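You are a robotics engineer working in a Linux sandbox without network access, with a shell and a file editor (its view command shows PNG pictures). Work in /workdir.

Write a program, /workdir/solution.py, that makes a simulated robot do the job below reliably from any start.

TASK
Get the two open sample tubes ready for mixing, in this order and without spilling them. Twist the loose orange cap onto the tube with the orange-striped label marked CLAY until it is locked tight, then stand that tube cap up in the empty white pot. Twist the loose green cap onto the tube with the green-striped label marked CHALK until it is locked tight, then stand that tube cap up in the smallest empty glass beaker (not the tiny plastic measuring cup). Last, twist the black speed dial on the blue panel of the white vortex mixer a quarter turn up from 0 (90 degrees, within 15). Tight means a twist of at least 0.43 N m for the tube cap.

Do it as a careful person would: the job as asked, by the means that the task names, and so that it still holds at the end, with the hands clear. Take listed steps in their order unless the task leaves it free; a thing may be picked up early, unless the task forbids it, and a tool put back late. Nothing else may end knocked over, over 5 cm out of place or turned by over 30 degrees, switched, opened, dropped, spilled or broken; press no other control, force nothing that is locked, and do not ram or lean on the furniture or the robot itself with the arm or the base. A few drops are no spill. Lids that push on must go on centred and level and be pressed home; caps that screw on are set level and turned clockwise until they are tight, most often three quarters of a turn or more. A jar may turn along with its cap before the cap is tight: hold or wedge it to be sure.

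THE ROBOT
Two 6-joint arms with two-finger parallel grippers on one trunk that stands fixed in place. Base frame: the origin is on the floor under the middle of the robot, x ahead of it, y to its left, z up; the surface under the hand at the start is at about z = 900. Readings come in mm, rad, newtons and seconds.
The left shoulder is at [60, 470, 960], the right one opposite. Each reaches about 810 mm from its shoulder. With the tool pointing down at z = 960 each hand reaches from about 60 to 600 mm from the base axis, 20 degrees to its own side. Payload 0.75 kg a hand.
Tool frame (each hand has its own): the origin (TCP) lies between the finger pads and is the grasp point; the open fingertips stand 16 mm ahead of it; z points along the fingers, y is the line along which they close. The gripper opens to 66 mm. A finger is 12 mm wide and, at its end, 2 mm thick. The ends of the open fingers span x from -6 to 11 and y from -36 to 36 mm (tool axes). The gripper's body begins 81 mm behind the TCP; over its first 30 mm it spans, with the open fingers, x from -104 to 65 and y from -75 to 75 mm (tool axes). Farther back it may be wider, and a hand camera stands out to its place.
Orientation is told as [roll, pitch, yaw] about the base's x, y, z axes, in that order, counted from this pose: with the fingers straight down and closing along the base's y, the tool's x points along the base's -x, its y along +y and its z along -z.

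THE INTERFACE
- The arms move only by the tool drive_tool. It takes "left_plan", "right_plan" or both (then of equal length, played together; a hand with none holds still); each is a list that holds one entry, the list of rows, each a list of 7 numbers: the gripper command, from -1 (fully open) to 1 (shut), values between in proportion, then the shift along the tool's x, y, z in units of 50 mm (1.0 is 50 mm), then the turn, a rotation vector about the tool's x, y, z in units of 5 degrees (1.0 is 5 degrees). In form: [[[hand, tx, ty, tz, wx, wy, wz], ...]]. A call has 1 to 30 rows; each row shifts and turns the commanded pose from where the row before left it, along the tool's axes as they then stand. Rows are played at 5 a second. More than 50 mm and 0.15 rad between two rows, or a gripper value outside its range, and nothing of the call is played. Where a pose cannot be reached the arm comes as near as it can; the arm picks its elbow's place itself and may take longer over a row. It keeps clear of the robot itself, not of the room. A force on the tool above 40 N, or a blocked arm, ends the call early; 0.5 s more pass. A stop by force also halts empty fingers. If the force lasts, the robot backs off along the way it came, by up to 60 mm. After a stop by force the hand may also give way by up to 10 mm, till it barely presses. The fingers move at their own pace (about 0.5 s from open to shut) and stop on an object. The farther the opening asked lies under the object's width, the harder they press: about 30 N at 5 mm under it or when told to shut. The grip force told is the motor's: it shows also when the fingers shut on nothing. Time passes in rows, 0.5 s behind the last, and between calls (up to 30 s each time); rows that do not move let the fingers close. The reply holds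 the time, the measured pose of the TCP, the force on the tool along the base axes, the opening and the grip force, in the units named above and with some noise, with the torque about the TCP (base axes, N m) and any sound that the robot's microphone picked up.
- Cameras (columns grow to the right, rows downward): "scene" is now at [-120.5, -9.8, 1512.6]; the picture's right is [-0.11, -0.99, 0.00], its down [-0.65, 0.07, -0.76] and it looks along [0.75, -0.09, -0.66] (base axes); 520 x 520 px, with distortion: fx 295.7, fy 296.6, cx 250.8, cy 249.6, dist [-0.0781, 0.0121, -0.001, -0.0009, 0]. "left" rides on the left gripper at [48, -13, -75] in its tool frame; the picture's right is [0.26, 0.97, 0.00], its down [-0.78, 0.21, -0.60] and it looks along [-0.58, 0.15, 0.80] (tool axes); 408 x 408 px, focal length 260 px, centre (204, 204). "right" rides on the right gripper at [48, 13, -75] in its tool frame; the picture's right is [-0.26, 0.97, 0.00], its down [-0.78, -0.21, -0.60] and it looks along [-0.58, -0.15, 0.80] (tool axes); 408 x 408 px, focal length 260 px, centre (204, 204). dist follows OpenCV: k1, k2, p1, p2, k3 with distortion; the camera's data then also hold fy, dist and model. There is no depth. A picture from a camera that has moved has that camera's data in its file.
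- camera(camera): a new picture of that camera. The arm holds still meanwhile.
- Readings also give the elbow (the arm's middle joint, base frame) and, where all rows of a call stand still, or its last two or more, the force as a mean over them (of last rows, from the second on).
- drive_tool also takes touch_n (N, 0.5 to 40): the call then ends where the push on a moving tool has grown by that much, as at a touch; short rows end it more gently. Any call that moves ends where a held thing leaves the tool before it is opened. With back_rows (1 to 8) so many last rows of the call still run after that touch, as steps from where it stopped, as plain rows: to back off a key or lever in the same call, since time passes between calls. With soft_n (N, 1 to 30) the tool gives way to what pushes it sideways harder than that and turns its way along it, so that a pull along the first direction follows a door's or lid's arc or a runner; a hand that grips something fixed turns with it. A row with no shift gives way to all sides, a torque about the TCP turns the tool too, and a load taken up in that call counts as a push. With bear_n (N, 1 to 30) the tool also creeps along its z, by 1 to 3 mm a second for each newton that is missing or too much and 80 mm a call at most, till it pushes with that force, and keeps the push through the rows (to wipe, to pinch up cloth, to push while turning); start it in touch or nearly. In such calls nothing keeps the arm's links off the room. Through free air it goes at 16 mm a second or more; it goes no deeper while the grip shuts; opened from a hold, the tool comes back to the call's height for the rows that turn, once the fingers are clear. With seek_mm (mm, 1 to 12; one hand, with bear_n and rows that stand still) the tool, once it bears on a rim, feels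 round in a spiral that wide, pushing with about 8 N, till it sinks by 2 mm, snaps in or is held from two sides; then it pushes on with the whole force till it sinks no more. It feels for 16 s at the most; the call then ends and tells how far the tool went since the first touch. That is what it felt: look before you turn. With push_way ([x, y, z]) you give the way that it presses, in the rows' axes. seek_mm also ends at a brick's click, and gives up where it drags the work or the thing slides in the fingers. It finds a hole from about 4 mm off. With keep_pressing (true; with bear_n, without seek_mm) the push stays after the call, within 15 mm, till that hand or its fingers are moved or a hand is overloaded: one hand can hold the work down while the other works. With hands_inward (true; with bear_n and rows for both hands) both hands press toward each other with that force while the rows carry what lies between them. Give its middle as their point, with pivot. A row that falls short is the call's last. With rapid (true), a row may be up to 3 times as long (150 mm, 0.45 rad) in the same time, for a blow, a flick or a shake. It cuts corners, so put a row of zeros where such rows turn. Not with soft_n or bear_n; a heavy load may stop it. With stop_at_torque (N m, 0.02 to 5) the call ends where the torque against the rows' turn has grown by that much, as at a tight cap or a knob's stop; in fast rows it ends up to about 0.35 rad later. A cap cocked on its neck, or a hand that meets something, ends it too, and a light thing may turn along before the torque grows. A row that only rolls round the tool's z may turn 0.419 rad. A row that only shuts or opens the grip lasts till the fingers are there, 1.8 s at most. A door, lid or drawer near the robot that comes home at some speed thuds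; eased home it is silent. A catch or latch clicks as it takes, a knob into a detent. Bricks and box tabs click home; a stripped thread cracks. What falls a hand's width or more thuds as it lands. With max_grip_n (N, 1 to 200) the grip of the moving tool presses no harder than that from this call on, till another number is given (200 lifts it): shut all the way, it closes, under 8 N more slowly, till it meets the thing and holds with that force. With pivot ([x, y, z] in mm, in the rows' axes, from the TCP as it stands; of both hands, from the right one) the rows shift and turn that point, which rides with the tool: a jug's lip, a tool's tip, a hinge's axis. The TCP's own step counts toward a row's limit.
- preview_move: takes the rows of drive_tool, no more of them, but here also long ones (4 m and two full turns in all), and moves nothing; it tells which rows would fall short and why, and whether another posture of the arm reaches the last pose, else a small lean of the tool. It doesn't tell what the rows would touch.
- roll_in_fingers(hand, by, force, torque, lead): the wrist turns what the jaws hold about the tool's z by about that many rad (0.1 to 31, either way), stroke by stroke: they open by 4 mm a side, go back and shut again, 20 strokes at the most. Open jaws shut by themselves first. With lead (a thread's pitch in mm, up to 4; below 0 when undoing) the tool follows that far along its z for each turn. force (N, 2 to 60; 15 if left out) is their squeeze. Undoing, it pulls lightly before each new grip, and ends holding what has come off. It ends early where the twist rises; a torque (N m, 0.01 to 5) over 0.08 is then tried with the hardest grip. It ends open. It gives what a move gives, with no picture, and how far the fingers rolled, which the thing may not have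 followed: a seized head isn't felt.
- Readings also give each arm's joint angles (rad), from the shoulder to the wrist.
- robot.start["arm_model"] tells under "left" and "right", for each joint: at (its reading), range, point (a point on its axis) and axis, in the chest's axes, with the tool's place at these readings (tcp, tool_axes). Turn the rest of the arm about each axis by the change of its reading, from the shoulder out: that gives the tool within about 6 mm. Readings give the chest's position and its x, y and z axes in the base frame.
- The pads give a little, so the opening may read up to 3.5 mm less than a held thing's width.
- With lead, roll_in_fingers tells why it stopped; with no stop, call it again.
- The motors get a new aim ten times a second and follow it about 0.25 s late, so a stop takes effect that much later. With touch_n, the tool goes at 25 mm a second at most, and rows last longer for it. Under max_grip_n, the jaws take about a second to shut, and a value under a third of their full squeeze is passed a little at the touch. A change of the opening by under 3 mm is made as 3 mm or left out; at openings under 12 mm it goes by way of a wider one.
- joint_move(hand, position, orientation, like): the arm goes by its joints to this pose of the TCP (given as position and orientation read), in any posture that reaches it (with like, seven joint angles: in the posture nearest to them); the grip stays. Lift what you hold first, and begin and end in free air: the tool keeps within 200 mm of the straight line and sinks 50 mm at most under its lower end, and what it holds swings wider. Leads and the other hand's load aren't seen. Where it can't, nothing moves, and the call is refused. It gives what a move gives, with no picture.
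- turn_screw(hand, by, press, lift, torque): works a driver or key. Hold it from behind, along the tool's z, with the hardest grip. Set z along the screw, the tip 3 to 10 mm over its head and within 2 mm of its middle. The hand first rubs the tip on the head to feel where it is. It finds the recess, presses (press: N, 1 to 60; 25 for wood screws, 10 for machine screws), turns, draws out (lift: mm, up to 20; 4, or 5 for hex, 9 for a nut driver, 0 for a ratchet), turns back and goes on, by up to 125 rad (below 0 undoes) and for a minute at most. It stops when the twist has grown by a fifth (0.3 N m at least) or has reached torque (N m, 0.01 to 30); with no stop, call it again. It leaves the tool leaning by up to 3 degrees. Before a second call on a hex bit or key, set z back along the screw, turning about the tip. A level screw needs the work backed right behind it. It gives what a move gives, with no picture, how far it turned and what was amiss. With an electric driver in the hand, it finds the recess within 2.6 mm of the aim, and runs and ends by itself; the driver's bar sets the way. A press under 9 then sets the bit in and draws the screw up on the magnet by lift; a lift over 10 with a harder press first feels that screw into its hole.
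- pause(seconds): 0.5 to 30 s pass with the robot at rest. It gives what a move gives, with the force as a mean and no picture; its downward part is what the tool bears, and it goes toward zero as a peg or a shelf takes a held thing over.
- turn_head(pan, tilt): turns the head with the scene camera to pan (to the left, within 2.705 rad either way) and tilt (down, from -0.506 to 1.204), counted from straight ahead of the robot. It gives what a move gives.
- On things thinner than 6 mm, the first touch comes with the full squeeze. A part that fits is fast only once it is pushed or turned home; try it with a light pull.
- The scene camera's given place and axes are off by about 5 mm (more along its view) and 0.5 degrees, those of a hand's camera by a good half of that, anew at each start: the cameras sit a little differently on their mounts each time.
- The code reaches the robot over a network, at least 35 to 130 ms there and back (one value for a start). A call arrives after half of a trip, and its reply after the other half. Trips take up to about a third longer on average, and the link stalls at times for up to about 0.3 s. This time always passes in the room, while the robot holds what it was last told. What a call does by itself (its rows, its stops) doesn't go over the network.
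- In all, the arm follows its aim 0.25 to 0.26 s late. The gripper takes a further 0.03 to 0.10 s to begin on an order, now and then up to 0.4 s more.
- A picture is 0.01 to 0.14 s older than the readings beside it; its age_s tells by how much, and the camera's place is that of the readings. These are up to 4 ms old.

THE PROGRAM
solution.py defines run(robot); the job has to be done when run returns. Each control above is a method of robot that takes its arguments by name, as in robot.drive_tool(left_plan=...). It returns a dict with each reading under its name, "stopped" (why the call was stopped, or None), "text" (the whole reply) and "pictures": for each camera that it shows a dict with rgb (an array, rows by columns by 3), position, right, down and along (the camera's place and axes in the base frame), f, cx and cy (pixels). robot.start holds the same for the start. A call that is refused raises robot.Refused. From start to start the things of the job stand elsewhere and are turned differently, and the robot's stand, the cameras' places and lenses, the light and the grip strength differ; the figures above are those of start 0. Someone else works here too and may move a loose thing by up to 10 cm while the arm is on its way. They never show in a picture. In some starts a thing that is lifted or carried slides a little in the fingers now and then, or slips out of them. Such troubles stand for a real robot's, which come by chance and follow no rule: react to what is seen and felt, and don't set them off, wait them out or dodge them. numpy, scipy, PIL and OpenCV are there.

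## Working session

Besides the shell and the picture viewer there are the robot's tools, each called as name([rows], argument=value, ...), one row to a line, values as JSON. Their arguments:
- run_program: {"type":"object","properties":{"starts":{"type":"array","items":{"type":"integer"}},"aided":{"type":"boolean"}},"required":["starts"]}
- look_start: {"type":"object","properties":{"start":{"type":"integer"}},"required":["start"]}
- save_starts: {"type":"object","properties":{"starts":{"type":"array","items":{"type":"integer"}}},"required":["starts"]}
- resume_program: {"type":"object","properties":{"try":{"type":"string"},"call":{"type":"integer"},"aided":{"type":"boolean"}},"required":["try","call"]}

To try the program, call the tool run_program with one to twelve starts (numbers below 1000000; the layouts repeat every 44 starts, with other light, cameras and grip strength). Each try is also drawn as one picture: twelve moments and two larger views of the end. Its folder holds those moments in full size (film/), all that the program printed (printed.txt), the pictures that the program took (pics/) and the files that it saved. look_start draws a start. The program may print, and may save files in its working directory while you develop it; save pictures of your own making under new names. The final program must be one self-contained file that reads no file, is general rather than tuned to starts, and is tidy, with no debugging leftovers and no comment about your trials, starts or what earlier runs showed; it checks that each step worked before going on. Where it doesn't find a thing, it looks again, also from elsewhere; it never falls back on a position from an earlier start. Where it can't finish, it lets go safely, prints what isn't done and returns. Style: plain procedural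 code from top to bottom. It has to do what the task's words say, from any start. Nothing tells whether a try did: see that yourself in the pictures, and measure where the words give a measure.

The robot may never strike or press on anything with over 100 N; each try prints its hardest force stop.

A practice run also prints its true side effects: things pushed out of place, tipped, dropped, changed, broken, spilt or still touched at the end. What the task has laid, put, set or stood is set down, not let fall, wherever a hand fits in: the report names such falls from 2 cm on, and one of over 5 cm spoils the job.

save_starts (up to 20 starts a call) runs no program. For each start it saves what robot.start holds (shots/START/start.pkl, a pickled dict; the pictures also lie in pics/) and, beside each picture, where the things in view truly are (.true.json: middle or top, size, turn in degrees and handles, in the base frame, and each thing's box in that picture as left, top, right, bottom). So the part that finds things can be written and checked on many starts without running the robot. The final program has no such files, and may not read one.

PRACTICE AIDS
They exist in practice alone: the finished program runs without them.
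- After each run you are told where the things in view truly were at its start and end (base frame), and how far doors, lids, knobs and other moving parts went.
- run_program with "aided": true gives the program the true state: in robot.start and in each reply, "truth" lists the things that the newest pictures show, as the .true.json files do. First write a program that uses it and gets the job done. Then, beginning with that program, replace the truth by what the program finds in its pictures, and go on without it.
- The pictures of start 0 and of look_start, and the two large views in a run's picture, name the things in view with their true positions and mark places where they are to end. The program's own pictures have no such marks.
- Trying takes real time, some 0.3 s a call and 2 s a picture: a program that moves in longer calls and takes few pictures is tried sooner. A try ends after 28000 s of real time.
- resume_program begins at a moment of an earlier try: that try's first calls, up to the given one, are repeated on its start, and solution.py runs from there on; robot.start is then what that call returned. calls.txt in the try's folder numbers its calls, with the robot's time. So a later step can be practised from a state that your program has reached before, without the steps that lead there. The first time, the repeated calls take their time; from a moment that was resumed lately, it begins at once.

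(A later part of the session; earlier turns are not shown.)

```bash
cd /workdir && cat src/b_view.py src/c_outline.py src/d_calibrate.py
```

```text
# ---------------------------------------------------------------- pictures

def view_of(picture):
    """A picture with its camera's place, axes and lens, and its colours on a log scale."""
    colours = np.log(np.asarray(picture["rgb"], np.float32) + 12)
    return {"place": np.array(picture["position"], float),
            "axes": np.array([picture["right"], picture["down"], picture["along"]], float).T,
            "focal": np.array([picture["f"], picture.get("fy", picture["f"])], float),
            "centre": np.array([picture["cx"], picture["cy"]], float),
            "dist": picture.get("dist"), "colours": colours, "grey": colours.mean(2),
            "open": np.pad(np.ones(np.subtract(colours.shape[:2], 4), np.float32), 2)}


def project(view, points):
    """Pixels of points in the base frame."""
    local = (points - view["place"]) @ view["axes"]
    flat = local[..., :2] / np.maximum(local[..., 2:], 1.0)
    if view["dist"] is not None:
        k1, k2, p1, p2, k3 = view["dist"]
        r2 = (flat ** 2).sum(-1, keepdims=True)
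        gain = 1 + r2 * (k1 + r2 * (k2 + r2 * k3)) + 2 * (flat @ [[p2], [p1]])
        flat = flat * gain + r2 * [p2, p1]
    return view["centre"] + view["focal"] * flat


def sample(image, pixels):
    """Interpolated values of an image at an array of pixels."""
    flat = pixels.reshape(-1, 2).astype(np.float32)
    padded = np.resize(flat, (len(flat) // 1024 + 1, 1024, 2))
    values = cv2.remap(image, padded, None, cv2.INTER_LINEAR, borderMode=cv2.BORDER_REPLICATE)
    return values.reshape(-1, *image.shape[2:])[:len(flat)].reshape(pixels.shape[:-1] + image.shape[2:])


def hues(view):
    """Brightness, redness and blueness of each pixel, relative to the white things in the picture."""
    low, high = np.percentile(view["grey"][view["open"] > 0], [70, 95])
    white = np.median(view["colours"][(view["grey"] >= low) & (view["grey"] <= high)], 0)
    return (view["colours"] - white) @ np.float32([[1 / 3, 1, 0], [1 / 3, -1, -1], [1 / 3, 0, 1]])


def finger_corners(hand):
    """The corners of both fingers' outlines in the base frame, as the readings place them."""
    point, axes = pose(hand)
    corners = (FINGER_OUTLINE + [0, gap(hand) / 2, 0]) * np.array([[[1, -1, 1]], [[1, 1, 1]]])
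    return point + corners @ axes.T


def hand_view(hand, picture):
    """A hand camera's picture, its place corrected and the fingers masked out."""
    view = view_of(picture)
    place, view["axes"] = truly(hand, view["place"], view["axes"])
    view["place"] = place + pose(hand)[1] @ state["eye"].get(hand, np.zeros(3))
    hidden = np.zeros(view["open"].shape, np.uint8)
    for back, tip, heel, root in project(view, finger_corners(hand)):
        wedge = [tip + 600 * unit(back - tip), tip, heel, heel + 600 * unit(root - heel)]
        cv2.fillPoly(hidden, [np.round(wedge).astype(np.int32)], 1)
    view["open"] *= 1 - cv2.dilate(hidden, np.ones((7, 7), np.uint8))
    return view


def look(hand):
    """Take a picture with a hand's camera."""
    picture = call("camera", camera=hand)["pictures"][hand]
    if hand not in state["eye"]:
        calibrate_eye(hand, hand_view(hand, picture))
    return hand_view(hand, picture)


def calibrate_eye(hand, view):
    """Find how far a hand's camera sits from its given place, by the fingertips against the table."""
    corners = finger_corners(hand)
    along = np.diff(corners, axis=1)[:, :, None]
    points = corners[:, :-1, None] + np.linspace(0.1, 0.9, 6)[:, None] * along
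    shift = np.zeros(3)
    for reach in (22, 14, 8, 4):
        pixels = project(view, points - shift)
        normals = unit(project(view, points - shift + 0.01 * along) - pixels) @ [[0, 1], [-1, 0]]
        normals[0] *= -1
        offsets = np.arange(-reach, reach + 0.1, 0.25)
        across = pixels[..., None, :] + normals[..., None, :] * offsets[:, None]
        rise = np.gradient(sample(cv2.GaussianBlur(np.exp(view["grey"]), (0, 0), 0.7), across), axis=-1)
        edges = pixels + normals * offsets[rise.argmax(-1)][..., None]
        fit = least_squares(lambda s: ((project(view, points - s) - edges) * normals).sum(-1).ravel(),
                            shift, loss="soft_l1")
        shift = fit.x
    if np.mean(abs(fit.fun) < 1) >= 0.9:
        state["eye"][hand] = shift @ pose(hand)[1]
# ---------------------------------------------------------------- fitting the outlines of round things

def ring(height, radius, start, end, pieces, kind):
    """Pieces of a circle. Its near half runs from -1 to 1, its far half from 1 to 3."""
    marks = np.linspace(start, end, pieces + 1)
    return [(height, height, radius, radius, a, b, *kind) for a, b in zip(marks, marks[1:])]


def flanks(low, high, low_radius, high_radius, pieces, kind):
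    """Pieces of the two sides of a round thing's silhouette."""
    heights, radii = np.linspace(low, high, pieces + 1), np.linspace(low_radius, high_radius, pieces + 1)
    left = [(heights[k], heights[k + 1], radii[k], radii[k + 1], 1, 1, *kind) for k in range(pieces)]
    return left + [(b, a, s, r, -1, -1, *kind) for a, b, r, s, *_ in left]


def puck(low, high, radius):
    """The outline of a dark disc, seen from above."""
    return ring(high, radius, 1, 3, 8, DARKER) + flanks(low, high, radius, radius, 1, DARKER) + ring(low, radius, -1, 1, 8, DARKER)


def outline(view, shape, feet, axes):
    """Pixels along the pieces of a shape's outline, for each of many poses."""
    shares = np.linspace(0, 1, 7)
    height, radius, mark = (shape[:, k, None] + (shape[:, k + 1] - shape[:, k])[:, None] * shares for k in (0, 2, 4))
    toward = view["place"] - feet
    toward = toward - axes * (toward * axes).sum(1, keepdims=True)
    distance = np.linalg.norm(toward, axis=1)[:, None, None]
    graze = np.arccos(np.minimum(1.1 * radius.max() / distance, 0.98))
    angle = graze * np.clip(mark, -1, 1) + (np.pi - graze) * np.maximum(mark - 1, 0)
    frame = np.stack([unit(toward), np.cross(axes, unit(toward)), axes], 1)
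    local = np.stack(np.broadcast_arrays(radius * np.cos(angle), radius * np.sin(angle), height), -1)
    return project(view, feet[:, None, None] + local @ frame[:, None]).astype(np.float32)


def relief(view, blur):
    """The picture's fine detail, scaled so that faint and strong edges count alike."""
    detail = cv2.GaussianBlur(view["grey"], (0, 0), blur) - cv2.GaussianBlur(view["grey"], (0, 0), 2.5 * blur + 0.5)
    detail *= view["open"]
    grain = np.median(abs(detail[view["open"] > 0]))
    return detail / np.sqrt(cv2.GaussianBlur(detail ** 2, (0, 0), 2 * blur + 1) + (3 * grain + 0.001) ** 2)


def evidence(view, detail, width, shape, feet, axes):
    """How well the picture shows a shape in each of many poses, up to 1. An edge counts if it runs along a whole piece."""
    pixels = outline(view, shape, feet, axes)
    along = np.diff(pixels, axis=2)
    length = np.linalg.norm(along, axis=-1) + 1e-6
    middles = pixels[:, :, :-1] + along / 2
    outward_step = along[..., ::-1] * np.float32([-width, width]) / length[..., None]
    inside, on, outside = (sample(detail, middles + k * outward_step) for k in (-1, 0, 1))
    steps, dark_lines = (outside - inside) / 2, (outside + inside) / 3 - on / 1.5
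    step, dark_line = steps.mean(2), dark_lines.mean(2)
    strength = shape[:, 6] * step + shape[:, 7] * dark_line + shape[:, 8] * np.hypot(step, dark_line)
    steadiness = (step ** 2 + dark_line ** 2) / ((steps ** 2 + dark_lines ** 2).mean(2) + 1e-4)
    weight = np.sqrt(length.sum(2))
    return (weight * steadiness * np.tanh(strength)).sum(1) / weight.sum(1)


def climb(score, start, spread, rounds=10):
    """Maximise a score of many parameters by sampling in a shrinking cloud."""
    random = np.random.default_rng(0)
    best, cloud = np.array(start, float), np.diag(np.square(spread))
    for _ in range(rounds):
        tries = np.vstack([best, random.multivariate_normal(best, cloud, 200)])
        elite = tries[np.argsort(-score(tries))[:18]]
        best, cloud = elite.mean(0), 0.25 * cloud + 1.1 * np.cov(elite.T)
    return best, score(best[None])[0]


def fit_shape(view, name, guess, reach, rise=2.5, lean=0.02, axis=UP):
    """Find a round thing within reach of a guess, with its height and lean a little in doubt.

    Gives the score, the thing's foot and its axis."""
    shape = SHAPES[name]
    middle = shape[:, :2].mean()
    prior, doubt = np.r_[guess + middle * axis, 0, 0], np.array([0.7 * reach, 0.7 * reach, rise, lean, lean])
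    pixel = np.linalg.norm(prior[:3] - view["place"]) / view["focal"][0]
    soft, sharp = (view, relief(view, 1.3), 2.2), (view, relief(view, 0.7), 1.2)

    def placed(poses):
        axes = unit(axis + np.c_[poses[:, 3:], 0 * poses[:, 0]])
        return poses[:, :3] - middle * axes, axes

    def score(poses, picture=sharp):
        return evidence(*picture, shape, *placed(poses)) - 0.012 * (((poses - prior) / doubt) ** 2).sum(1)

    random, batches = np.random.default_rng(0), 1 + int((reach / pixel / 20) ** 2)
    tries = prior + doubt * np.c_[random.uniform(-1.4, 1.4, (1000 * batches, 2)), random.normal(0, 0.7, (1000 * batches, 3))]
    rough = np.concatenate([score(batch, soft) for batch in np.split(tries, batches)])
    spread, fits = np.r_[3 * pixel, 3 * pixel, 0.5 * doubt[2:]], []
    for _, start in peaks(rough, tries, 5 * pixel, min(batches + 1, 4)):
        start = climb(lambda poses: score(poses, soft), start, spread, 5)[0]
        fits.append(climb(score, start, 0.5 * spread))
    best, value = max(fits, key=lambda fit: fit[1])
    feet, axes = placed(best[None])
    note("measure", name, view, value, feet[0], axes[0], guess)
    return value, feet[0], axes[0]


def peaks(scores, places, apart, count):
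    """The best-scored places, no two close together."""
    best = []
    while len(best) < count and len(scores):
        top = scores.argmax()
        best.append((scores[top], places[top]))
        far = np.linalg.norm(places[:, :2] - places[top, :2], axis=1) > apart
        scores, places = scores[far], places[far]
    return best


DARKER, BRIGHTER, DARK_LINE, ANY_EDGE = (1.5, 0, 0), (-1.5, 0, 0), (0, 1.5, 0), (0, 0, 1.8)
TUBE_FOOT = flanks(0, 40, 12.3, 13, 2, BRIGHTER) + ring(0, 12.3, -1, 1, 3, BRIGHTER)
SHAPES = {
    "tube": (flanks(0, RIM, 13, 14.2, 7, ANY_EDGE) + ring(0, 13, -1, 1, 3, ANY_EDGE) + ring(RIM, 14.1, 1, 3, 3, ANY_EDGE)
             + ring(55, 12.3, -1, 3, 4, DARKER)),
    "distant tube": (ring(RIM, 14.1, 1, 3, 2, DARKER) + flanks(0, RIM, 13, 14, 4, DARKER)
                     + ring(0, 13, -1, 1, 2, DARKER) + ring(55, 12, 1, 3, 2, DARKER)),
    "side of tube": flanks(10, RIM, 13.4, 14.2, 7, ANY_EDGE) + ring(RIM, 14.2, -1, 1, 4, ANY_EDGE),
    "cap": puck(0, 12, 17.8),
    "capped tube": puck(CAP_SEAT, CAP_SEAT + 12, 17.8) + TUBE_FOOT,
    "dial": puck(-14, 0, 13.3),
    "rim": flanks(75, RIM, 14.1, 14.2, 3, ANY_EDGE) + ring(RIM, 14.2, -1, 1, 8, DARKER),
    "cap from below": (ring(0, 15.3, -1, 1, 8, BRIGHTER) + flanks(0, 12, 17.8, 17.8, 2, ANY_EDGE)
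                       + ring(0, 17.8, -1, 1, 6, ANY_EDGE) + ring(12, 17.8, -1, 1, 6, ANY_EDGE)),
    "pot": ring(90, 28.5, -1, 3, 12, DARKER) + ring(0, 28, -1, 1, 3, ANY_EDGE) + flanks(5, 85, 28, 31, 2, ANY_EDGE),
    "distant pot": ring(90, 27, -1, 3, 8, DARKER) + ring(0, 29, -1, 1, 3, DARKER) + flanks(5, 85, 29, 31, 2, ANY_EDGE),
    "beaker": (ring(70, 26.5, -1, 1, 8, DARK_LINE) + ring(70, 26.5, 1, 3, 6, DARK_LINE)
               + flanks(25, 65, 24, 24, 1, ANY_EDGE)),
    "distant beaker": ring(70, 26.5, -1, 1, 4, DARK_LINE) + flanks(5, 70, 23, 24, 2, DARK_LINE),
}
SHAPES = {name: np.array(pieces) for name, pieces in SHAPES.items()}


# ---------------------------------------------------------------- matching painted things

def circle(centre, radius, across=np.eye(3)[:2]):
    """Points round a circle in the plane of two directions."""
    angles = np.arange(12) * np.pi / 6
    return centre + radius * np.c_[np.cos(angles), np.sin(angles)] @ across


def on_panel(spots, depth=14.0):
    """Points given leftward and upward on the mixer's panel, from the table under its knob's face."""
    spots = np.reshape(spots, (-1, 2))
    return DIAL_HEIGHT * UP + spots @ PANEL[:2] + depth * PANEL[2]


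def cap_pattern(paint, low):
    return [(paint, circle((low + 12) * UP, 5)), (paint, circle((low + 9) * UP, 13)), ("white", circle((low + 6) * UP, 30))]


def painted(hue, paint):
    """How closely each pixel matches a paint, from 0 to 1."""
    return np.exp(-0.5 * (((hue - np.float32(PAINTS[paint])) / np.float32([0.3, 0.15, 0.15])) ** 2).sum(-1))


def resemblance(view, hue, kind, feet):
    """How well the picture shows a kind's pattern of paints at each of many places, from 0 to 1."""
    shares = [sample(painted(hue, paint), project(view, feet[:, None] + points)).mean(1)
              for paint, points in PATTERNS[kind]]
    return np.prod(shares, 0) ** (1 / len(shares))


PAINTS = {"orange": (-0.65, 0.58, -0.55), "green": (-0.7, -0.57, -0.42), "blue": (-0.72, -0.28, 0.19),
          "black": (-1.25, 0, 0.04), "white": (-0.1, 0, 0)}
PANEL = np.array([[0, 1, 0], [np.sin(DIAL_DIP), 0, np.cos(DIAL_DIP)], [np.cos(DIAL_DIP), 0, -np.sin(DIAL_DIP)]])
PATTERNS = {
    "orange cap": cap_pattern("orange", 0), "CLAY tube": cap_pattern("orange", CAP_SEAT),
    "green cap": cap_pattern("green", 0), "CHALK tube": cap_pattern("green", CAP_SEAT),
    "dial": [("black", on_panel(circle(0, 8, np.eye(2)), 0)),
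             ("blue", on_panel([(y, z) for y in (-21, 22, 66) for z in (-20, -10, 0, 10)])),
             ("white", on_panel([(y, z) for y in (-15, 5, 25, 45, 65) for z in (-35, 36)]))],
}
# ---------------------------------------------------------------- calibrating the arms
# Each joint's reading is off by a few degrees. Pictures of the two caps from many postures tell by how much.

MARKS = ("orange cap", "green cap")
OFFSET_DOUBT = np.array([0.025, 0.02, 0.025, 0.06, 0.05, 0.05])


def viewpoints(hand, marks, count):
    """A round of widely differing postures, high over the bench, from which a hand's camera has marks in view."""
    view, (point, axes) = look(hand), pose(hand)
    clear, options = cv2.erode(view["open"], disc(22)), []
    tries = np.random.default_rng(0).uniform([-0.5, -0.8, 0.6, -1.2, -0.3, -2.7], [0.5, 0.6, 1.9, 1.2, 1.9, 2.7], (12000, 6))
    for q in tries + [outward(hand, marks.mean(0)), 0, 0, 0, 0, 0]:
        there, turned, _ = forward(hand, q)
        if (1130 < there[2] < 1210 and 180 < there[0] < 520 and abs(there[1] - 0.3 * SHOULDER[hand][1]) < 290 and turned[2, 2] < -0.2
                and sample(clear, project(view, point + (marks - there) @ turned @ axes.T)).min() > 0.5):
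            options.append(q)
    if len(options) < count:
        raise Trouble(f"the {hand} hand can't get the caps into view")
    options, chosen = np.array(options), [0]
    apart = cdist(options * [2, 2, 2, 1, 1, 0.4], options * [2, 2, 2, 1, 1, 0.4])
    while len(chosen) < count:
        chosen.append(apart[chosen].min(0).argmax())
    return sorted(options[chosen], key=lambda q: q[5])


def sight_marks(hand, marks, count):
    """Where the marks show from several postures: (hand, posture, view, number of the mark, pixel) for each sighting."""
    sightings = []
    for q in viewpoints(hand, marks, count):
        state["parked"].discard(hand)
        swing(hand, q)
        view = look(hand)
        for number, name in enumerate(MARKS):
            for _, lead in leads_in(view, name)[:1]:
                score, foot, _ = fit_shape(view, "cap", lead, 8, rise=15, lean=0.06)
                if score > SURE["cap"] and np.linalg.norm(foot - marks[number]) < 130:
                    sightings.append((hand, joints(hand), view, number, project(view, foot + 6 * UP)))
    park(hand)
    return sightings


def calibrate_arms(count=6):
    """Find the joints' offsets, and with them the true places of the caps."""
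    marks = np.array([state["places"][name] for name in MARKS])
    sightings = sight_marks("left", marks, count) + sight_marks("right", marks, count)

    def misfits(x):
        offsets, places = dict(zip(HANDS, x[:12].reshape(2, 6) * OFFSET_DOUBT)), marks + np.c_[x[12:].reshape(2, 2) * 7, [6, 6]]
        misses = []
        for hand, q, view, number, pixel in sightings:
            place, axes = displaced(hand, q, offsets[hand], view["place"], view["axes"])
            misses.append(project(dict(view, place=place, axes=axes), places[number]) - pixel)
        return np.r_[np.ravel(misses) / 1.5, x]

    x = least_squares(misfits, np.zeros(16), loss="soft_l1").x
    x = least_squares(misfits, x, loss="cauchy", f_scale=2).x
    misses = 1.5 * np.linalg.norm(misfits(x)[:-16].reshape(-1, 2), axis=1)
    note("calibration", np.degrees(x[:12].reshape(2, 6) * OFFSET_DOUBT), x[12:] * 7, misses)
    state["sightings"] = [(h, q, {k: v[k] for k in ("place", "axes", "focal", "centre", "dist")}, n, p) for h, q, v, n, p in sightings]
    for hand in HANDS:
        if sum(sighting[0] == hand and miss < 4 for sighting, miss in zip(sightings, misses)) < count + 1:
            raise Trouble(f"the {hand} hand's pictures of the caps don't agree")
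    for hand, offsets in zip(HANDS, x[:12].reshape(2, 6) * OFFSET_DOUBT):
        state["offsets"][hand] = state["offsets"][hand] + offsets
    for name, mark, shift in zip(MARKS, marks, x[12:].reshape(2, 2) * 7):
        state["places"][name] = mark + np.r_[shift, 0]
    state["scene shift"] = np.r_[x[12:].reshape(2, 2).mean(0) * 7, 0]
```

```bash
cd /workdir && cat src/d_survey.py src/e_plan.py
```

```text
# ---------------------------------------------------------------- surveying the bench

CELL = 5.0
GRID = np.stack(np.meshgrid(np.arange(100, 900, CELL), np.arange(-800, 800, CELL), [TABLE], indexing="ij"), -1)[:, :, 0]


def disc(radius):
    return cv2.getStructuringElement(cv2.MORPH_ELLIPSE, (2 * radius + 1,) * 2)


def bare_table(view):
    """Mask of the pixels that show the bare table top."""
    ahead = np.round(project(view, GRID[50:100, 100:220].reshape(-1, 3)))
    colours = cv2.GaussianBlur(view["colours"], (0, 0), 0.9)
    detail = (colours - cv2.GaussianBlur(view["colours"], (0, 0), 2.0)).mean(2)
    rough = np.sqrt(cv2.GaussianBlur(detail ** 2, (0, 0), 1.2))
    usual = np.median(sample(colours, ahead), 0)
    plain = ((rough < 0.003 + 2 * np.median(sample(rough, ahead)))
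             & (abs((colours - usual).mean(2)) < 0.35) & (np.ptp(colours - usual, axis=2) < 0.08))
    plain = cv2.morphologyEx(plain.astype(np.uint8), cv2.MORPH_OPEN, disc(2))
    labels = cv2.connectedComponents(plain, connectivity=4)[1].astype(np.float32)
    bare = (labels == np.bincount(sample(labels, ahead).astype(int))[1:].argmax() + 1).astype(np.float32)
    return cv2.dilate(bare, disc(2))


def silhouette(view, name, margin):
    """Mask of the pixels that a thing covers, with a margin in mm."""
    radius, height = SIZES[form(name)]
    foot = state["places"][name]
    hull = project(view, np.vstack([circle(foot, radius + margin), circle(foot + height * UP, radius + margin)]))
    return cv2.fillConvexPoly(np.zeros(view["grey"].shape, np.uint8), cv2.convexHull(hull.astype(np.int32)), 1) > 0


def leads_in(view, kind):
    """The places within reach where a picture best shows a kind of thing, with their scores."""
    feet = np.stack(np.meshgrid(np.arange(state["edge"], 860, 4.0), np.arange(-560, 560, 2.5), [TABLE]), -1).reshape(-1, 3)
    feet = feet[np.minimum(span("left", feet.T), span("right", feet.T)) < 800]
    feet = feet[sample(view["open"], project(view, feet + 10 * UP)) > 0.5]
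    hue = hues(view)
    if kind in PATTERNS:
        middle = cv2.dilate(painted(hue, PATTERNS[kind][0][0]), disc(2))
        feet = feet[sample(middle, project(view, feet + PATTERNS[kind][0][1].mean(0))) > 0.3]
        return peaks(resemblance(view, hue, kind, feet), feet, 40, 3) if len(feet) else []
    pale = cv2.GaussianBlur(hue[..., 0], (0, 0), 1.5)
    feet = feet[sample(pale, project(view, feet + 15 * UP)) > -0.55]
    shape = SHAPES["distant " + kind if view["dist"] is not None else kind]
    detail, width = (relief(view, 0.6), 1.1) if view["dist"] is not None else (relief(view, 1.3), 2.2)
    scores = [evidence(view, detail, width, shape, part, 0 * part + UP) for part in np.array_split(feet, 40)]
    return peaks(np.concatenate(scores), feet, 40, 8)


def warmth(view, foot, tip):
    """Above 0 for the orange stripe and brown clay in a tube, below 0 for the green stripe and chalk."""
    foot, axis = (a[0] for a in apparent(view, np.r_[foot, tip][None]))
    body = np.vstack([circle(foot + height * axis, radius) for height in range(5, 75, 2) for radius in (6, 11)])
    around = circle(foot + 30 * axis, 45)
    hue = hues(view)
    return np.clip(sample(hue, project(view, body))[:, 1] - np.median(sample(hue, project(view, around))[:, 1]), -0.1, 0.1).mean()


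def inspect(place):
    """A slanting picture of a place on the table, from the nearer hand."""
    hand = min(HANDS, key=lambda h: span(h, place))
    if span(hand, place) > 560:
        axes = tool_axes(outward(hand, place) + (0.3 if hand == "left" else -0.3), 0.6, np.pi)
        point = at_height(place, 1135) - 165 * unit(at_height(axes[:, 2], 0))
    else:
        axes = tool_axes(outward(hand, place), np.pi / 2)
        point = at_height(place, 1135) + np.clip(span(hand, place) - 200, 40, 140) * axes[:, 0]
    park(other(hand))
    go_to(hand, point, axes)
    view = look(hand)
    rise(hand)
    return view


def confirm(kind, lead):
    """Look closely at a lead; gives the thing's place and warmth, or None if it is something else."""
    view = inspect(lead)
    if kind in PATTERNS:
        found = [(score, foot) for score, foot in leads_in(view, kind) if np.linalg.norm(foot - lead) < 45]
        (score, foot), tip = found[0] if found else (0, lead), np.zeros(2)
    else:
        score, foot, tip = fit_upright(view, SHAPES[kind], lead + 3 * UP, 36)
    note("confirm", kind, view, score, foot, tip, warmth(view, foot, tip))
    lid = sample(hues(view), project(view, circle(foot + 100 * UP, 8)))[:, 1:] if kind == "tube" else np.zeros((1, 2))
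    note("lid", np.median(lid, 0))
    if score < SURE.get(kind, 0.4) or np.linalg.norm(np.median(lid, 0)) > 0.25 or any(np.linalg.norm(foot - other) < 30 for other in state["places"].values()):
        return None
    return lead if np.linalg.norm(foot - lead) < 30 else at_height(foot, TABLE), warmth(view, foot, tip)


def find(kind, missing, scene):
    """Find the missing things of a kind: follow up the scene picture's leads, then search the bench."""
    found, tried = [], list(state["places"].values())
    for lookout in [None] + LOOKOUTS:
        if len(found) == len(missing):
            break
        for score, lead in leads_in(scene if lookout is None else inspect(np.array(lookout)), kind)[:5]:
            if len(found) < len(missing) and score > 0.3 and all(np.linalg.norm(lead - other) > 36 for other in tried):
                note("lead", kind, score, lead)
                thing = (lead, 0) if kind in PATTERNS and score > 0.6 else confirm(kind, lead)
                tried.append(lead)
                if thing and all(np.linalg.norm(thing[0] - other[0]) > 30 for other in found):
                    found.append(thing)
    if len(found) < len(missing):
        raise Trouble("can't find the " + " and the ".join(missing))
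    for name, (place, _) in zip(missing, sorted(found, key=lambda thing: -thing[1])):
        state["places"][name] = place


def map_clutter(view, bare):
    """Points that fill what else may stand on the table, as high as the scene picture allows."""
    hidden = (bare < 0.5).astype(np.uint8)
    for name in state["places"]:
        if name != "dial":
            hidden[silhouette(view, name, 18)] = 0
    hidden = cv2.morphologyEx(hidden, cv2.MORPH_OPEN, disc(3)).astype(np.float32)
    columns, points = GRID[::2, ::2].reshape(-1, 3), []
    columns = columns[columns[:, 0] > state["edge"] + 20]
    for height in range(0, 105, 10):
        columns = columns[sample(hidden, project(view, columns + height * UP)) > 0.5]
        points.append(columns + height * UP)
    return np.vstack(points)


def survey():
    """Park the hands, bring the places of all things up to date and map the clutter."""
    park(*HANDS)
    pictures = [call("camera", camera="scene")["pictures"]["scene"] for _ in range(2)]
    scene = view_of(dict(pictures[0], rgb=np.mean([picture["rgb"] for picture in pictures], 0)))
    bare, detail = bare_table(scene), relief(scene, 0.9)
    state["edge"] = GRID[np.argmax(sample(bare, project(scene, GRID[:, 100:220])).mean(1) > 0.5), 0, 0]
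    wanted = [name for name in THINGS if name not in state["done"]]
    for name in wanted:
        if name in state["places"] and name in state["looks"]:
            area = silhouette(scene, name, 3)
            note("same", name, np.corrcoef(detail[area], state["looks"][name][area])[0, 1])
            if np.corrcoef(detail[area], state["looks"][name][area])[0, 1] < 0.6:
                del state["places"][name]
    kinds = {name: "tube" if form(name) == "tube" else name for name in wanted if name not in state["places"]}
    for kind in dict.fromkeys(kinds.values()):
        find(kind, [name for name in kinds if kinds[name] == kind], scene)
    state["looks"] = {name: detail for name in wanted if name != "dial"}
    state["clutter"] = cKDTree(map_clutter(scene, bare))
    park(*HANDS)
    note("survey", scene)


SURE = {"tube": 0.36, "side of tube": 0.25, "rim": 0.3, "cap from below": 0.33, "capped tube": 0.45, "cap": 0.6, "pot": 0.55, "beaker": 0.36, "dial": 0.5}
LOOKOUTS = [(x, y, TABLE) for y in (-300, -100, 100, 300) for x in (640, 430)]
# ---------------------------------------------------------------- planning
# A stance is (hand, veer, dip, roll): the tool heads `veer` off the line from its shoulder.
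# A route is a list of poses (point, axes) joined by straight lines.

OPENING = 58.0
ENOUGH_ROOM = 22.0
HOPELESS = 100.0
GRASPS = {"cap": (6.5, 12), "tube": (92, 0), "capped tube": (107.5, 3)}    # height, distance ahead of the TCP
HOLD_HEIGHT, HOLD_DIP = 68.0, 0.08
VEERS = (0.3, -0.3, 0.55, -0.55, 0.8, -0.8)
FINE_VEERS = (0.3, -0.3, 0.2, -0.2, 0.4, -0.4, 0.1, -0.1, 0.5, -0.5, 0.65, -0.65, 0.8, -0.8)
ROLLS = tuple(sorted(np.arange(-2.75, 2.8, 0.25), key=abs))

FINGER_BALLS = np.array([[4, 3, 10, 7], [2, 6, -6, 11], [8, 10, -26, 13], [-8, 10, -26, 13],
                         [14, 14, -50, 16], [-14, 14, -50, 16], [0, 14, -72, 18]]) + [0, OPENING / 2, 0, 0]
HAND_BALLS = np.vstack([FINGER_BALLS, FINGER_BALLS * [1, -1, 1, 1], [[0, y, -95, 20] for y in range(-60, 61, 24)],
                        [[51, 13, -87, 17], [51, -13, -87, 17], [-55, 0, -126, 23], [-92, 0, -126, 23]],
                        [[0, 0, z, 42] for z in (-140, -172, -205)]])


def axes_at(stance, point):
    hand, veer, dip, roll = stance
    return tool_axes(outward(hand, point) + veer, dip, roll)


def grasp_pose(name, stance, place, back=0.0, lift=0.0):
    """The pose that grasps a thing at a place, drawn back along the tool or lifted."""
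    height, ahead = GRASPS[form(name)]
    axes = axes_at(stance, place)
    return place + (height + lift) * UP - (ahead + back) * axes[:, 2], axes


def reach_route(name, stance, place):
    """The two poses to look at a thing from, and the grasp."""
    if stance[2] < 1.5:
        return [grasp_pose(name, stance, place, back) for back in (150, 70, 0)]
    drawn_in = place + unit(at_height(SHOULDER[stance[0]] - place, 0)) * max(0, span(stance[0], place) - 505)
    return [grasp_pose(name, stance, drawn_in, 115), grasp_pose(name, stance, place, 30), grasp_pose(name, stance, place)]


def hold_pose(stance, place, back=0.0, lift=0.0):
    axes = axes_at(stance, place)
    return place + (HOLD_HEIGHT + lift) * UP - back * unit(at_height(axes[:, 2], 0)), axes


def deliver_route(tube, stance, vessel, place):
    """From where the hand looks at a vessel, over its mouth, down into it and back along the tool."""
    above = grasp_pose(tube, stance, place, lift=SIZES[vessel][1] + 16)
    before = above[0] - 65 * unit(at_height(above[1][:, 2], 0)), above[1]
    return [before, above, grasp_pose(tube, stance, place, lift=4), grasp_pose(tube, stance, place, 45, 10)]


def arm_balls(hand, q):
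    """Balls (x, y, z, radius) that enclose a hand and its forearm."""
    point, axes, elbow = forward(hand, q)
    forearm = elbow + np.outer([0.3, 0.5, 0.7, 0.85], point - HAND_LENGTH * axes[:, 2] - elbow)
    return np.vstack([np.c_[point + HAND_BALLS[:, :3] @ axes.T, HAND_BALLS[:, 3]], np.c_[forearm, [42] * 4]])


def thing_balls(name, foot):
    """Balls that enclose a standing thing."""
    radius, height = SIZES[form(name)]
    heights = np.linspace(height - 0.8 * radius, min(height - 0.8 * radius, radius), 5)
    return np.c_[foot + np.outer(heights, UP), [1.1 * radius] * 5]


def things_but(*names):
    return np.vstack([thing_balls(name, foot) for name, foot in state["places"].items() if name not in names + ("dial",)])


def room(hand, route, obstacles, load=None, bare=True):
    """Least margin in mm that an arm keeps along a route: to things, to the table and to its own limits.

    An empty hand comes down onto the route from high up."""
    q, least, balls = None, ENOUGH_ROOM, []
    for point, axes in route:
        last, q = q, inverse(hand, point, axes, q)
        if q is None or (last is not None and abs(q - last).max() > 1.3):
            return -ENOUGH_ROOM
        wrist = point - HAND_LENGTH * axes[:, 2] - SHOULDER[hand]
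        least = min(least, 2 * (602 - np.linalg.norm(wrist)), (np.hypot(*wrist[:2]) - 130) / 3,
                    150 * min((q - JOINT_LOW).min(), (JOINT_HIGH - q).min(), abs(q[4]) - 0.05))
        if load:
            height, ahead = GRASPS[form(load)]
            balls.append(np.vstack([arm_balls(hand, q), thing_balls(load, point + ahead * axes[:, 2] - height * UP)]))
        else:
            balls += [arm_balls(hand, posture) for posture in ([lifted(hand, q), q] if last is None else [q])]
    bodies = np.array(balls)[:, 2 * len(FINGER_BALLS):len(HAND_BALLS)]
    least = min(least, (bodies[..., 2] - bodies[..., 3]).min() - TABLE + 14)
    balls = np.vstack([np.linspace(a, b, int(abs(a - b).max() / 20) + 2).reshape(-1, 4) for a, b in zip(balls, balls[1:])])
    balls = balls[balls[:, 2] - balls[:, 3] < (obstacles[:, 2] + obstacles[:, 3]).max() + ENOUGH_ROOM]
    if least < 0 or not len(balls):
        return least
    apart = cdist(balls[:, :3], obstacles[:, :3]) - obstacles[:, 3] - balls[:, 3:]
    clutter = (state["clutter"].query(balls[:, :3], distance_upper_bound=60)[0] - balls[:, 3]).min() if bare else np.inf
    return min(least, apart.min(), clutter + 10 if clutter > 0 else 10 + 0.3 * clutter)


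def cramp(*margins):
    """The cost of working with so little room."""
    return (ENOUGH_ROOM - min(margins)) ** 2 / 20 + HOPELESS * (min(margins) < 0)


def cheapest(options, cost, enough=0.5):
    """The cheapest of some options, listed by preference, and its cost."""
    best = (None, np.inf)
    for rank, option in enumerate(options):
        if best[1] < 0.1 * rank + enough:
            break
        best = min(best, (option, cost(option) + 0.1 * rank), key=lambda pair: pair[1])
    return best


def plan_shift(name, spot):
    """The best stance for carrying a thing low over the table to a spot, and its cost."""
    ends, others = (state["places"][name], spot), things_but(name)

    def cost(stance):
        total = cramp(room(stance[0], [grasp_pose(name, stance, end, lift=18) for end in ends], others, name))
        for end in ends:
            if total < HOPELESS:
                total = max(total, cramp(room(stance[0], reach_route(name, stance, end), others)))
        return total

    dips = (1.25, 1.0) if form(name) == "cap" else (0.9, 0.7, 0.5)
    return cheapest([(hand, veer, dip, np.pi) for dip in dips for hand in HANDS for veer in VEERS
                     if max(span(hand, end) for end in ends) < 585 + 200 * np.cos(dip)], cost)


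def plan_fetch(cap, place, capper, others):
    """The best stance for taking a cap from straight above, and its cost."""
    stances = [(capper, 0.0, np.pi / 2, roll) for roll in ROLLS if span(capper, place) < 570]
    return cheapest(stances, lambda stance: cramp(room(capper, reach_route(cap, stance, place), others)))


def plan_hold(tube, cap, spot, capper):
    """The best stance for holding a tube at a spot while the other hand twists, and its cost."""
    holder, others = other(capper), things_but(tube, cap)
    if span(capper, spot) > 530 or span(holder, spot) > 780:
        return None, np.inf
    twisting = min(room(capper, [(spot + height * UP, axes_at((capper, 0, np.pi / 2, roll), spot)) for height in (142, 116)], others)
                   for roll in (-1.6, -0.8, 0, 0.8))
    return cheapest([(holder, veer, HOLD_DIP, 0.0) for veer in (0.0,) + VEERS],
                    lambda stance: cramp(twisting, room(holder, [hold_pose(stance, spot, 65, 12), hold_pose(stance, spot, -14)], others)))


def free_spots(name):
    """Spots on the bare table where a thing could be put, nearest first."""
    spots = np.array([[x, y, TABLE] for x in np.arange(state["edge"] + 55, 600, 25) for y in range(-350, 351, 25)])
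    others = things_but(name)
    apart = (cdist(spots[:, :2], others[:, :2]) - others[:, 3]).min(1)
    spots = spots[(apart > 55) & (state["clutter"].query(spots)[0] > 45)]
    return spots[np.argsort(np.linalg.norm(spots - state["places"][name], axis=1))]


def plan_cap(tube, cap, capper):
    """How a hand best gets the cap: (cost, stance for fetching it, or else a spot and stance to carry it to first)."""
    if tube in state["capped"]:
        return 0, None, None
    place, others = state["places"][cap], things_but(cap)
    fetch, cost = plan_fetch(cap, place, capper, others)
    best = cost, fetch, None
    for spot in free_spots(cap):
        cost = 7 + np.linalg.norm(spot - place) / 60
        if cost > min(best[0], 12 + np.linalg.norm(place - SHOULDER[capper]) / 60):
            break
        cost += 2 * plan_fetch(cap, spot, capper, others)[1]
        if cost < min(best[0], 20):
            shift, shifting = plan_shift(cap, spot)
            best = min(best, (cost + shifting, None, (cap, shift, spot)), key=lambda plan: plan[0])
    return best


def plan_capping(tube, cap):
    """The cheapest way to cap a tube: (a thing to carry elsewhere first or None, holding stance, fetching stance)."""
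    place, best = state["places"][tube], (HOPELESS,)
    caps = {capper: plan_cap(tube, cap, capper) for capper in HANDS}
    for spot in [place] + list(free_spots(tube)):
        moving = 0 if spot is place else 10 + np.linalg.norm(spot - place) / 40
        for capper, (fetching, fetch, errand) in caps.items():
            cost = moving + min(fetching, 40 if moving else np.inf)
            if cost < best[0]:
                hold, holding = plan_hold(tube, cap, spot, capper)
                cost += holding * (2 if moving else 1)
            if cost < best[0] and moving:
                shift, shifting = plan_shift(tube, spot)
                cost, errand = cost + shifting, (tube, shift, spot)
            if cost < best[0]:
                best = cost, errand, hold, fetch
    note("plan", best)
    if best[0] >= HOPELESS:
        raise Trouble(f"there is no room to cap the {tube}")
    return best[1:]


def plan_carry(tube, spot, vessel, put):
    """The best stance for taking a capped tube from a spot to a vessel and the height to carry it at, and their cost."""
    target, around, others = state["places"][vessel], things_but(tube), things_but(tube, vessel)

    def cost(option):
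        take, lift = option
        total = cramp(room(put[0], reach_route(tube, take, spot), around))
        carry = [grasp_pose(tube, take, spot), grasp_pose(tube, take, spot, lift=lift),
                 grasp_pose(tube, put, target, lift=lift), deliver_route(tube, put, vessel, target)[1]]
        return total if total >= HOPELESS else total + cramp(room(put[0], carry, others, tube))

    return cheapest([((put[0], veer, *put[2:]), lift) for lift in (SIZES[vessel][1] + 16, 135)
                     for veer in VEERS if veer * put[1] > 0], cost)


def plan_delivery(tube, vessel):
    """The cheapest way to a vessel: (a carry to a nearer spot first or None, taking stance, lift, putting stance)."""
    place, others, puts = state["places"][tube], things_but(tube, vessel), []
    for dip, hand, veer in product((0.7, 0.62, 0.55, 0.47, 0.4, 0.34, 0.28, 0.22), HANDS, FINE_VEERS):
        route = deliver_route(tube, (hand, veer, dip, np.pi), vessel, state["places"][vessel])
        cost = cramp(room(hand, route[:3], others, tube), room(hand, route[:1:-1], others))
        puts.append((cost + 4 * (0.7 - dip) + abs(abs(veer) - 0.3), (hand, veer, dip, np.pi)))
    best = (HOPELESS,)
    for spot in [place] + list(free_spots(tube)[::3]):
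        moving = 0 if spot is place else 10 + np.linalg.norm(spot - place) / 40
        for putting, put in sorted(puts)[:6 if moving else None]:
            cost, errand = moving + putting, None
            if cost + 0.3 < best[0]:
                (take, lift), carrying = plan_carry(tube, spot, vessel, put)
                cost += carrying
                if cost < best[0] and moving:
                    shift, shifting = plan_shift(tube, spot)
                    cost, errand = cost + shifting, (tube, shift, spot)
                if cost < best[0]:
                    best = cost, errand, take, lift, put
    note("plan", best)
    if best[0] >= HOPELESS:
        raise Trouble(f"there is no way to bring the {tube} to the {vessel}")
    return best[1:]


def dial_pose(stance, place, back=0.0, angle=0.0):
    """The pose that grasps the dial and has turned it by an angle; veer and dip count from its axis."""
    _, veer, dip, roll = stance
    axes = turn(PANEL[2], angle) @ tool_axes(veer, DIAL_DIP + dip, roll)
    return place + DIAL_HEIGHT * UP + 5 * PANEL[2] - (10 + back) * axes[:, 2], axes


def dial_route(stance, place, angle):
    """The two poses to look at the dial from, the grasp, the turn and the way back."""
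    return ([dial_pose(stance, place, back) for back in (120, 45, 0)]
            + [dial_pose(stance, place, 0, share * angle) for share in (0.35, 0.7, 1.05)] + [dial_pose(stance, place, 45, angle)])


def plan_dial(angle):
    """The best stance for turning the dial by an angle or, where room is short, by a part of it; and that part."""
    place, others = state["places"]["dial"], things_but()
    best = (HOPELESS,)
    for strokes, veer, dip in sorted(product((1, 2, 3), np.arange(-4, 5) / 10, np.arange(-3, 4) / 10), key=np.linalg.norm):
        cost = 25 * np.hypot(veer, dip) + 5 * (strokes - 1)
        if cost < best[0]:
            stances = [(hand, veer, dip, roll) for roll in (2.35, 1.9, 2.8, 1.4, 3.3, 0.8, 3.9, -0.8, 0, -1.6) for hand in HANDS]
            stance, turning = cheapest(stances, lambda s: cramp(room(s[0], dial_route(s, place, angle / strokes), others, bare=False)))
            best = min(best, (cost + turning, stance, angle / strokes), key=lambda plan: plan[0])
    note("plan", best)
    if best[0] >= HOPELESS:
        raise Trouble("there is no way to reach the dial")
    return best[1:]
```

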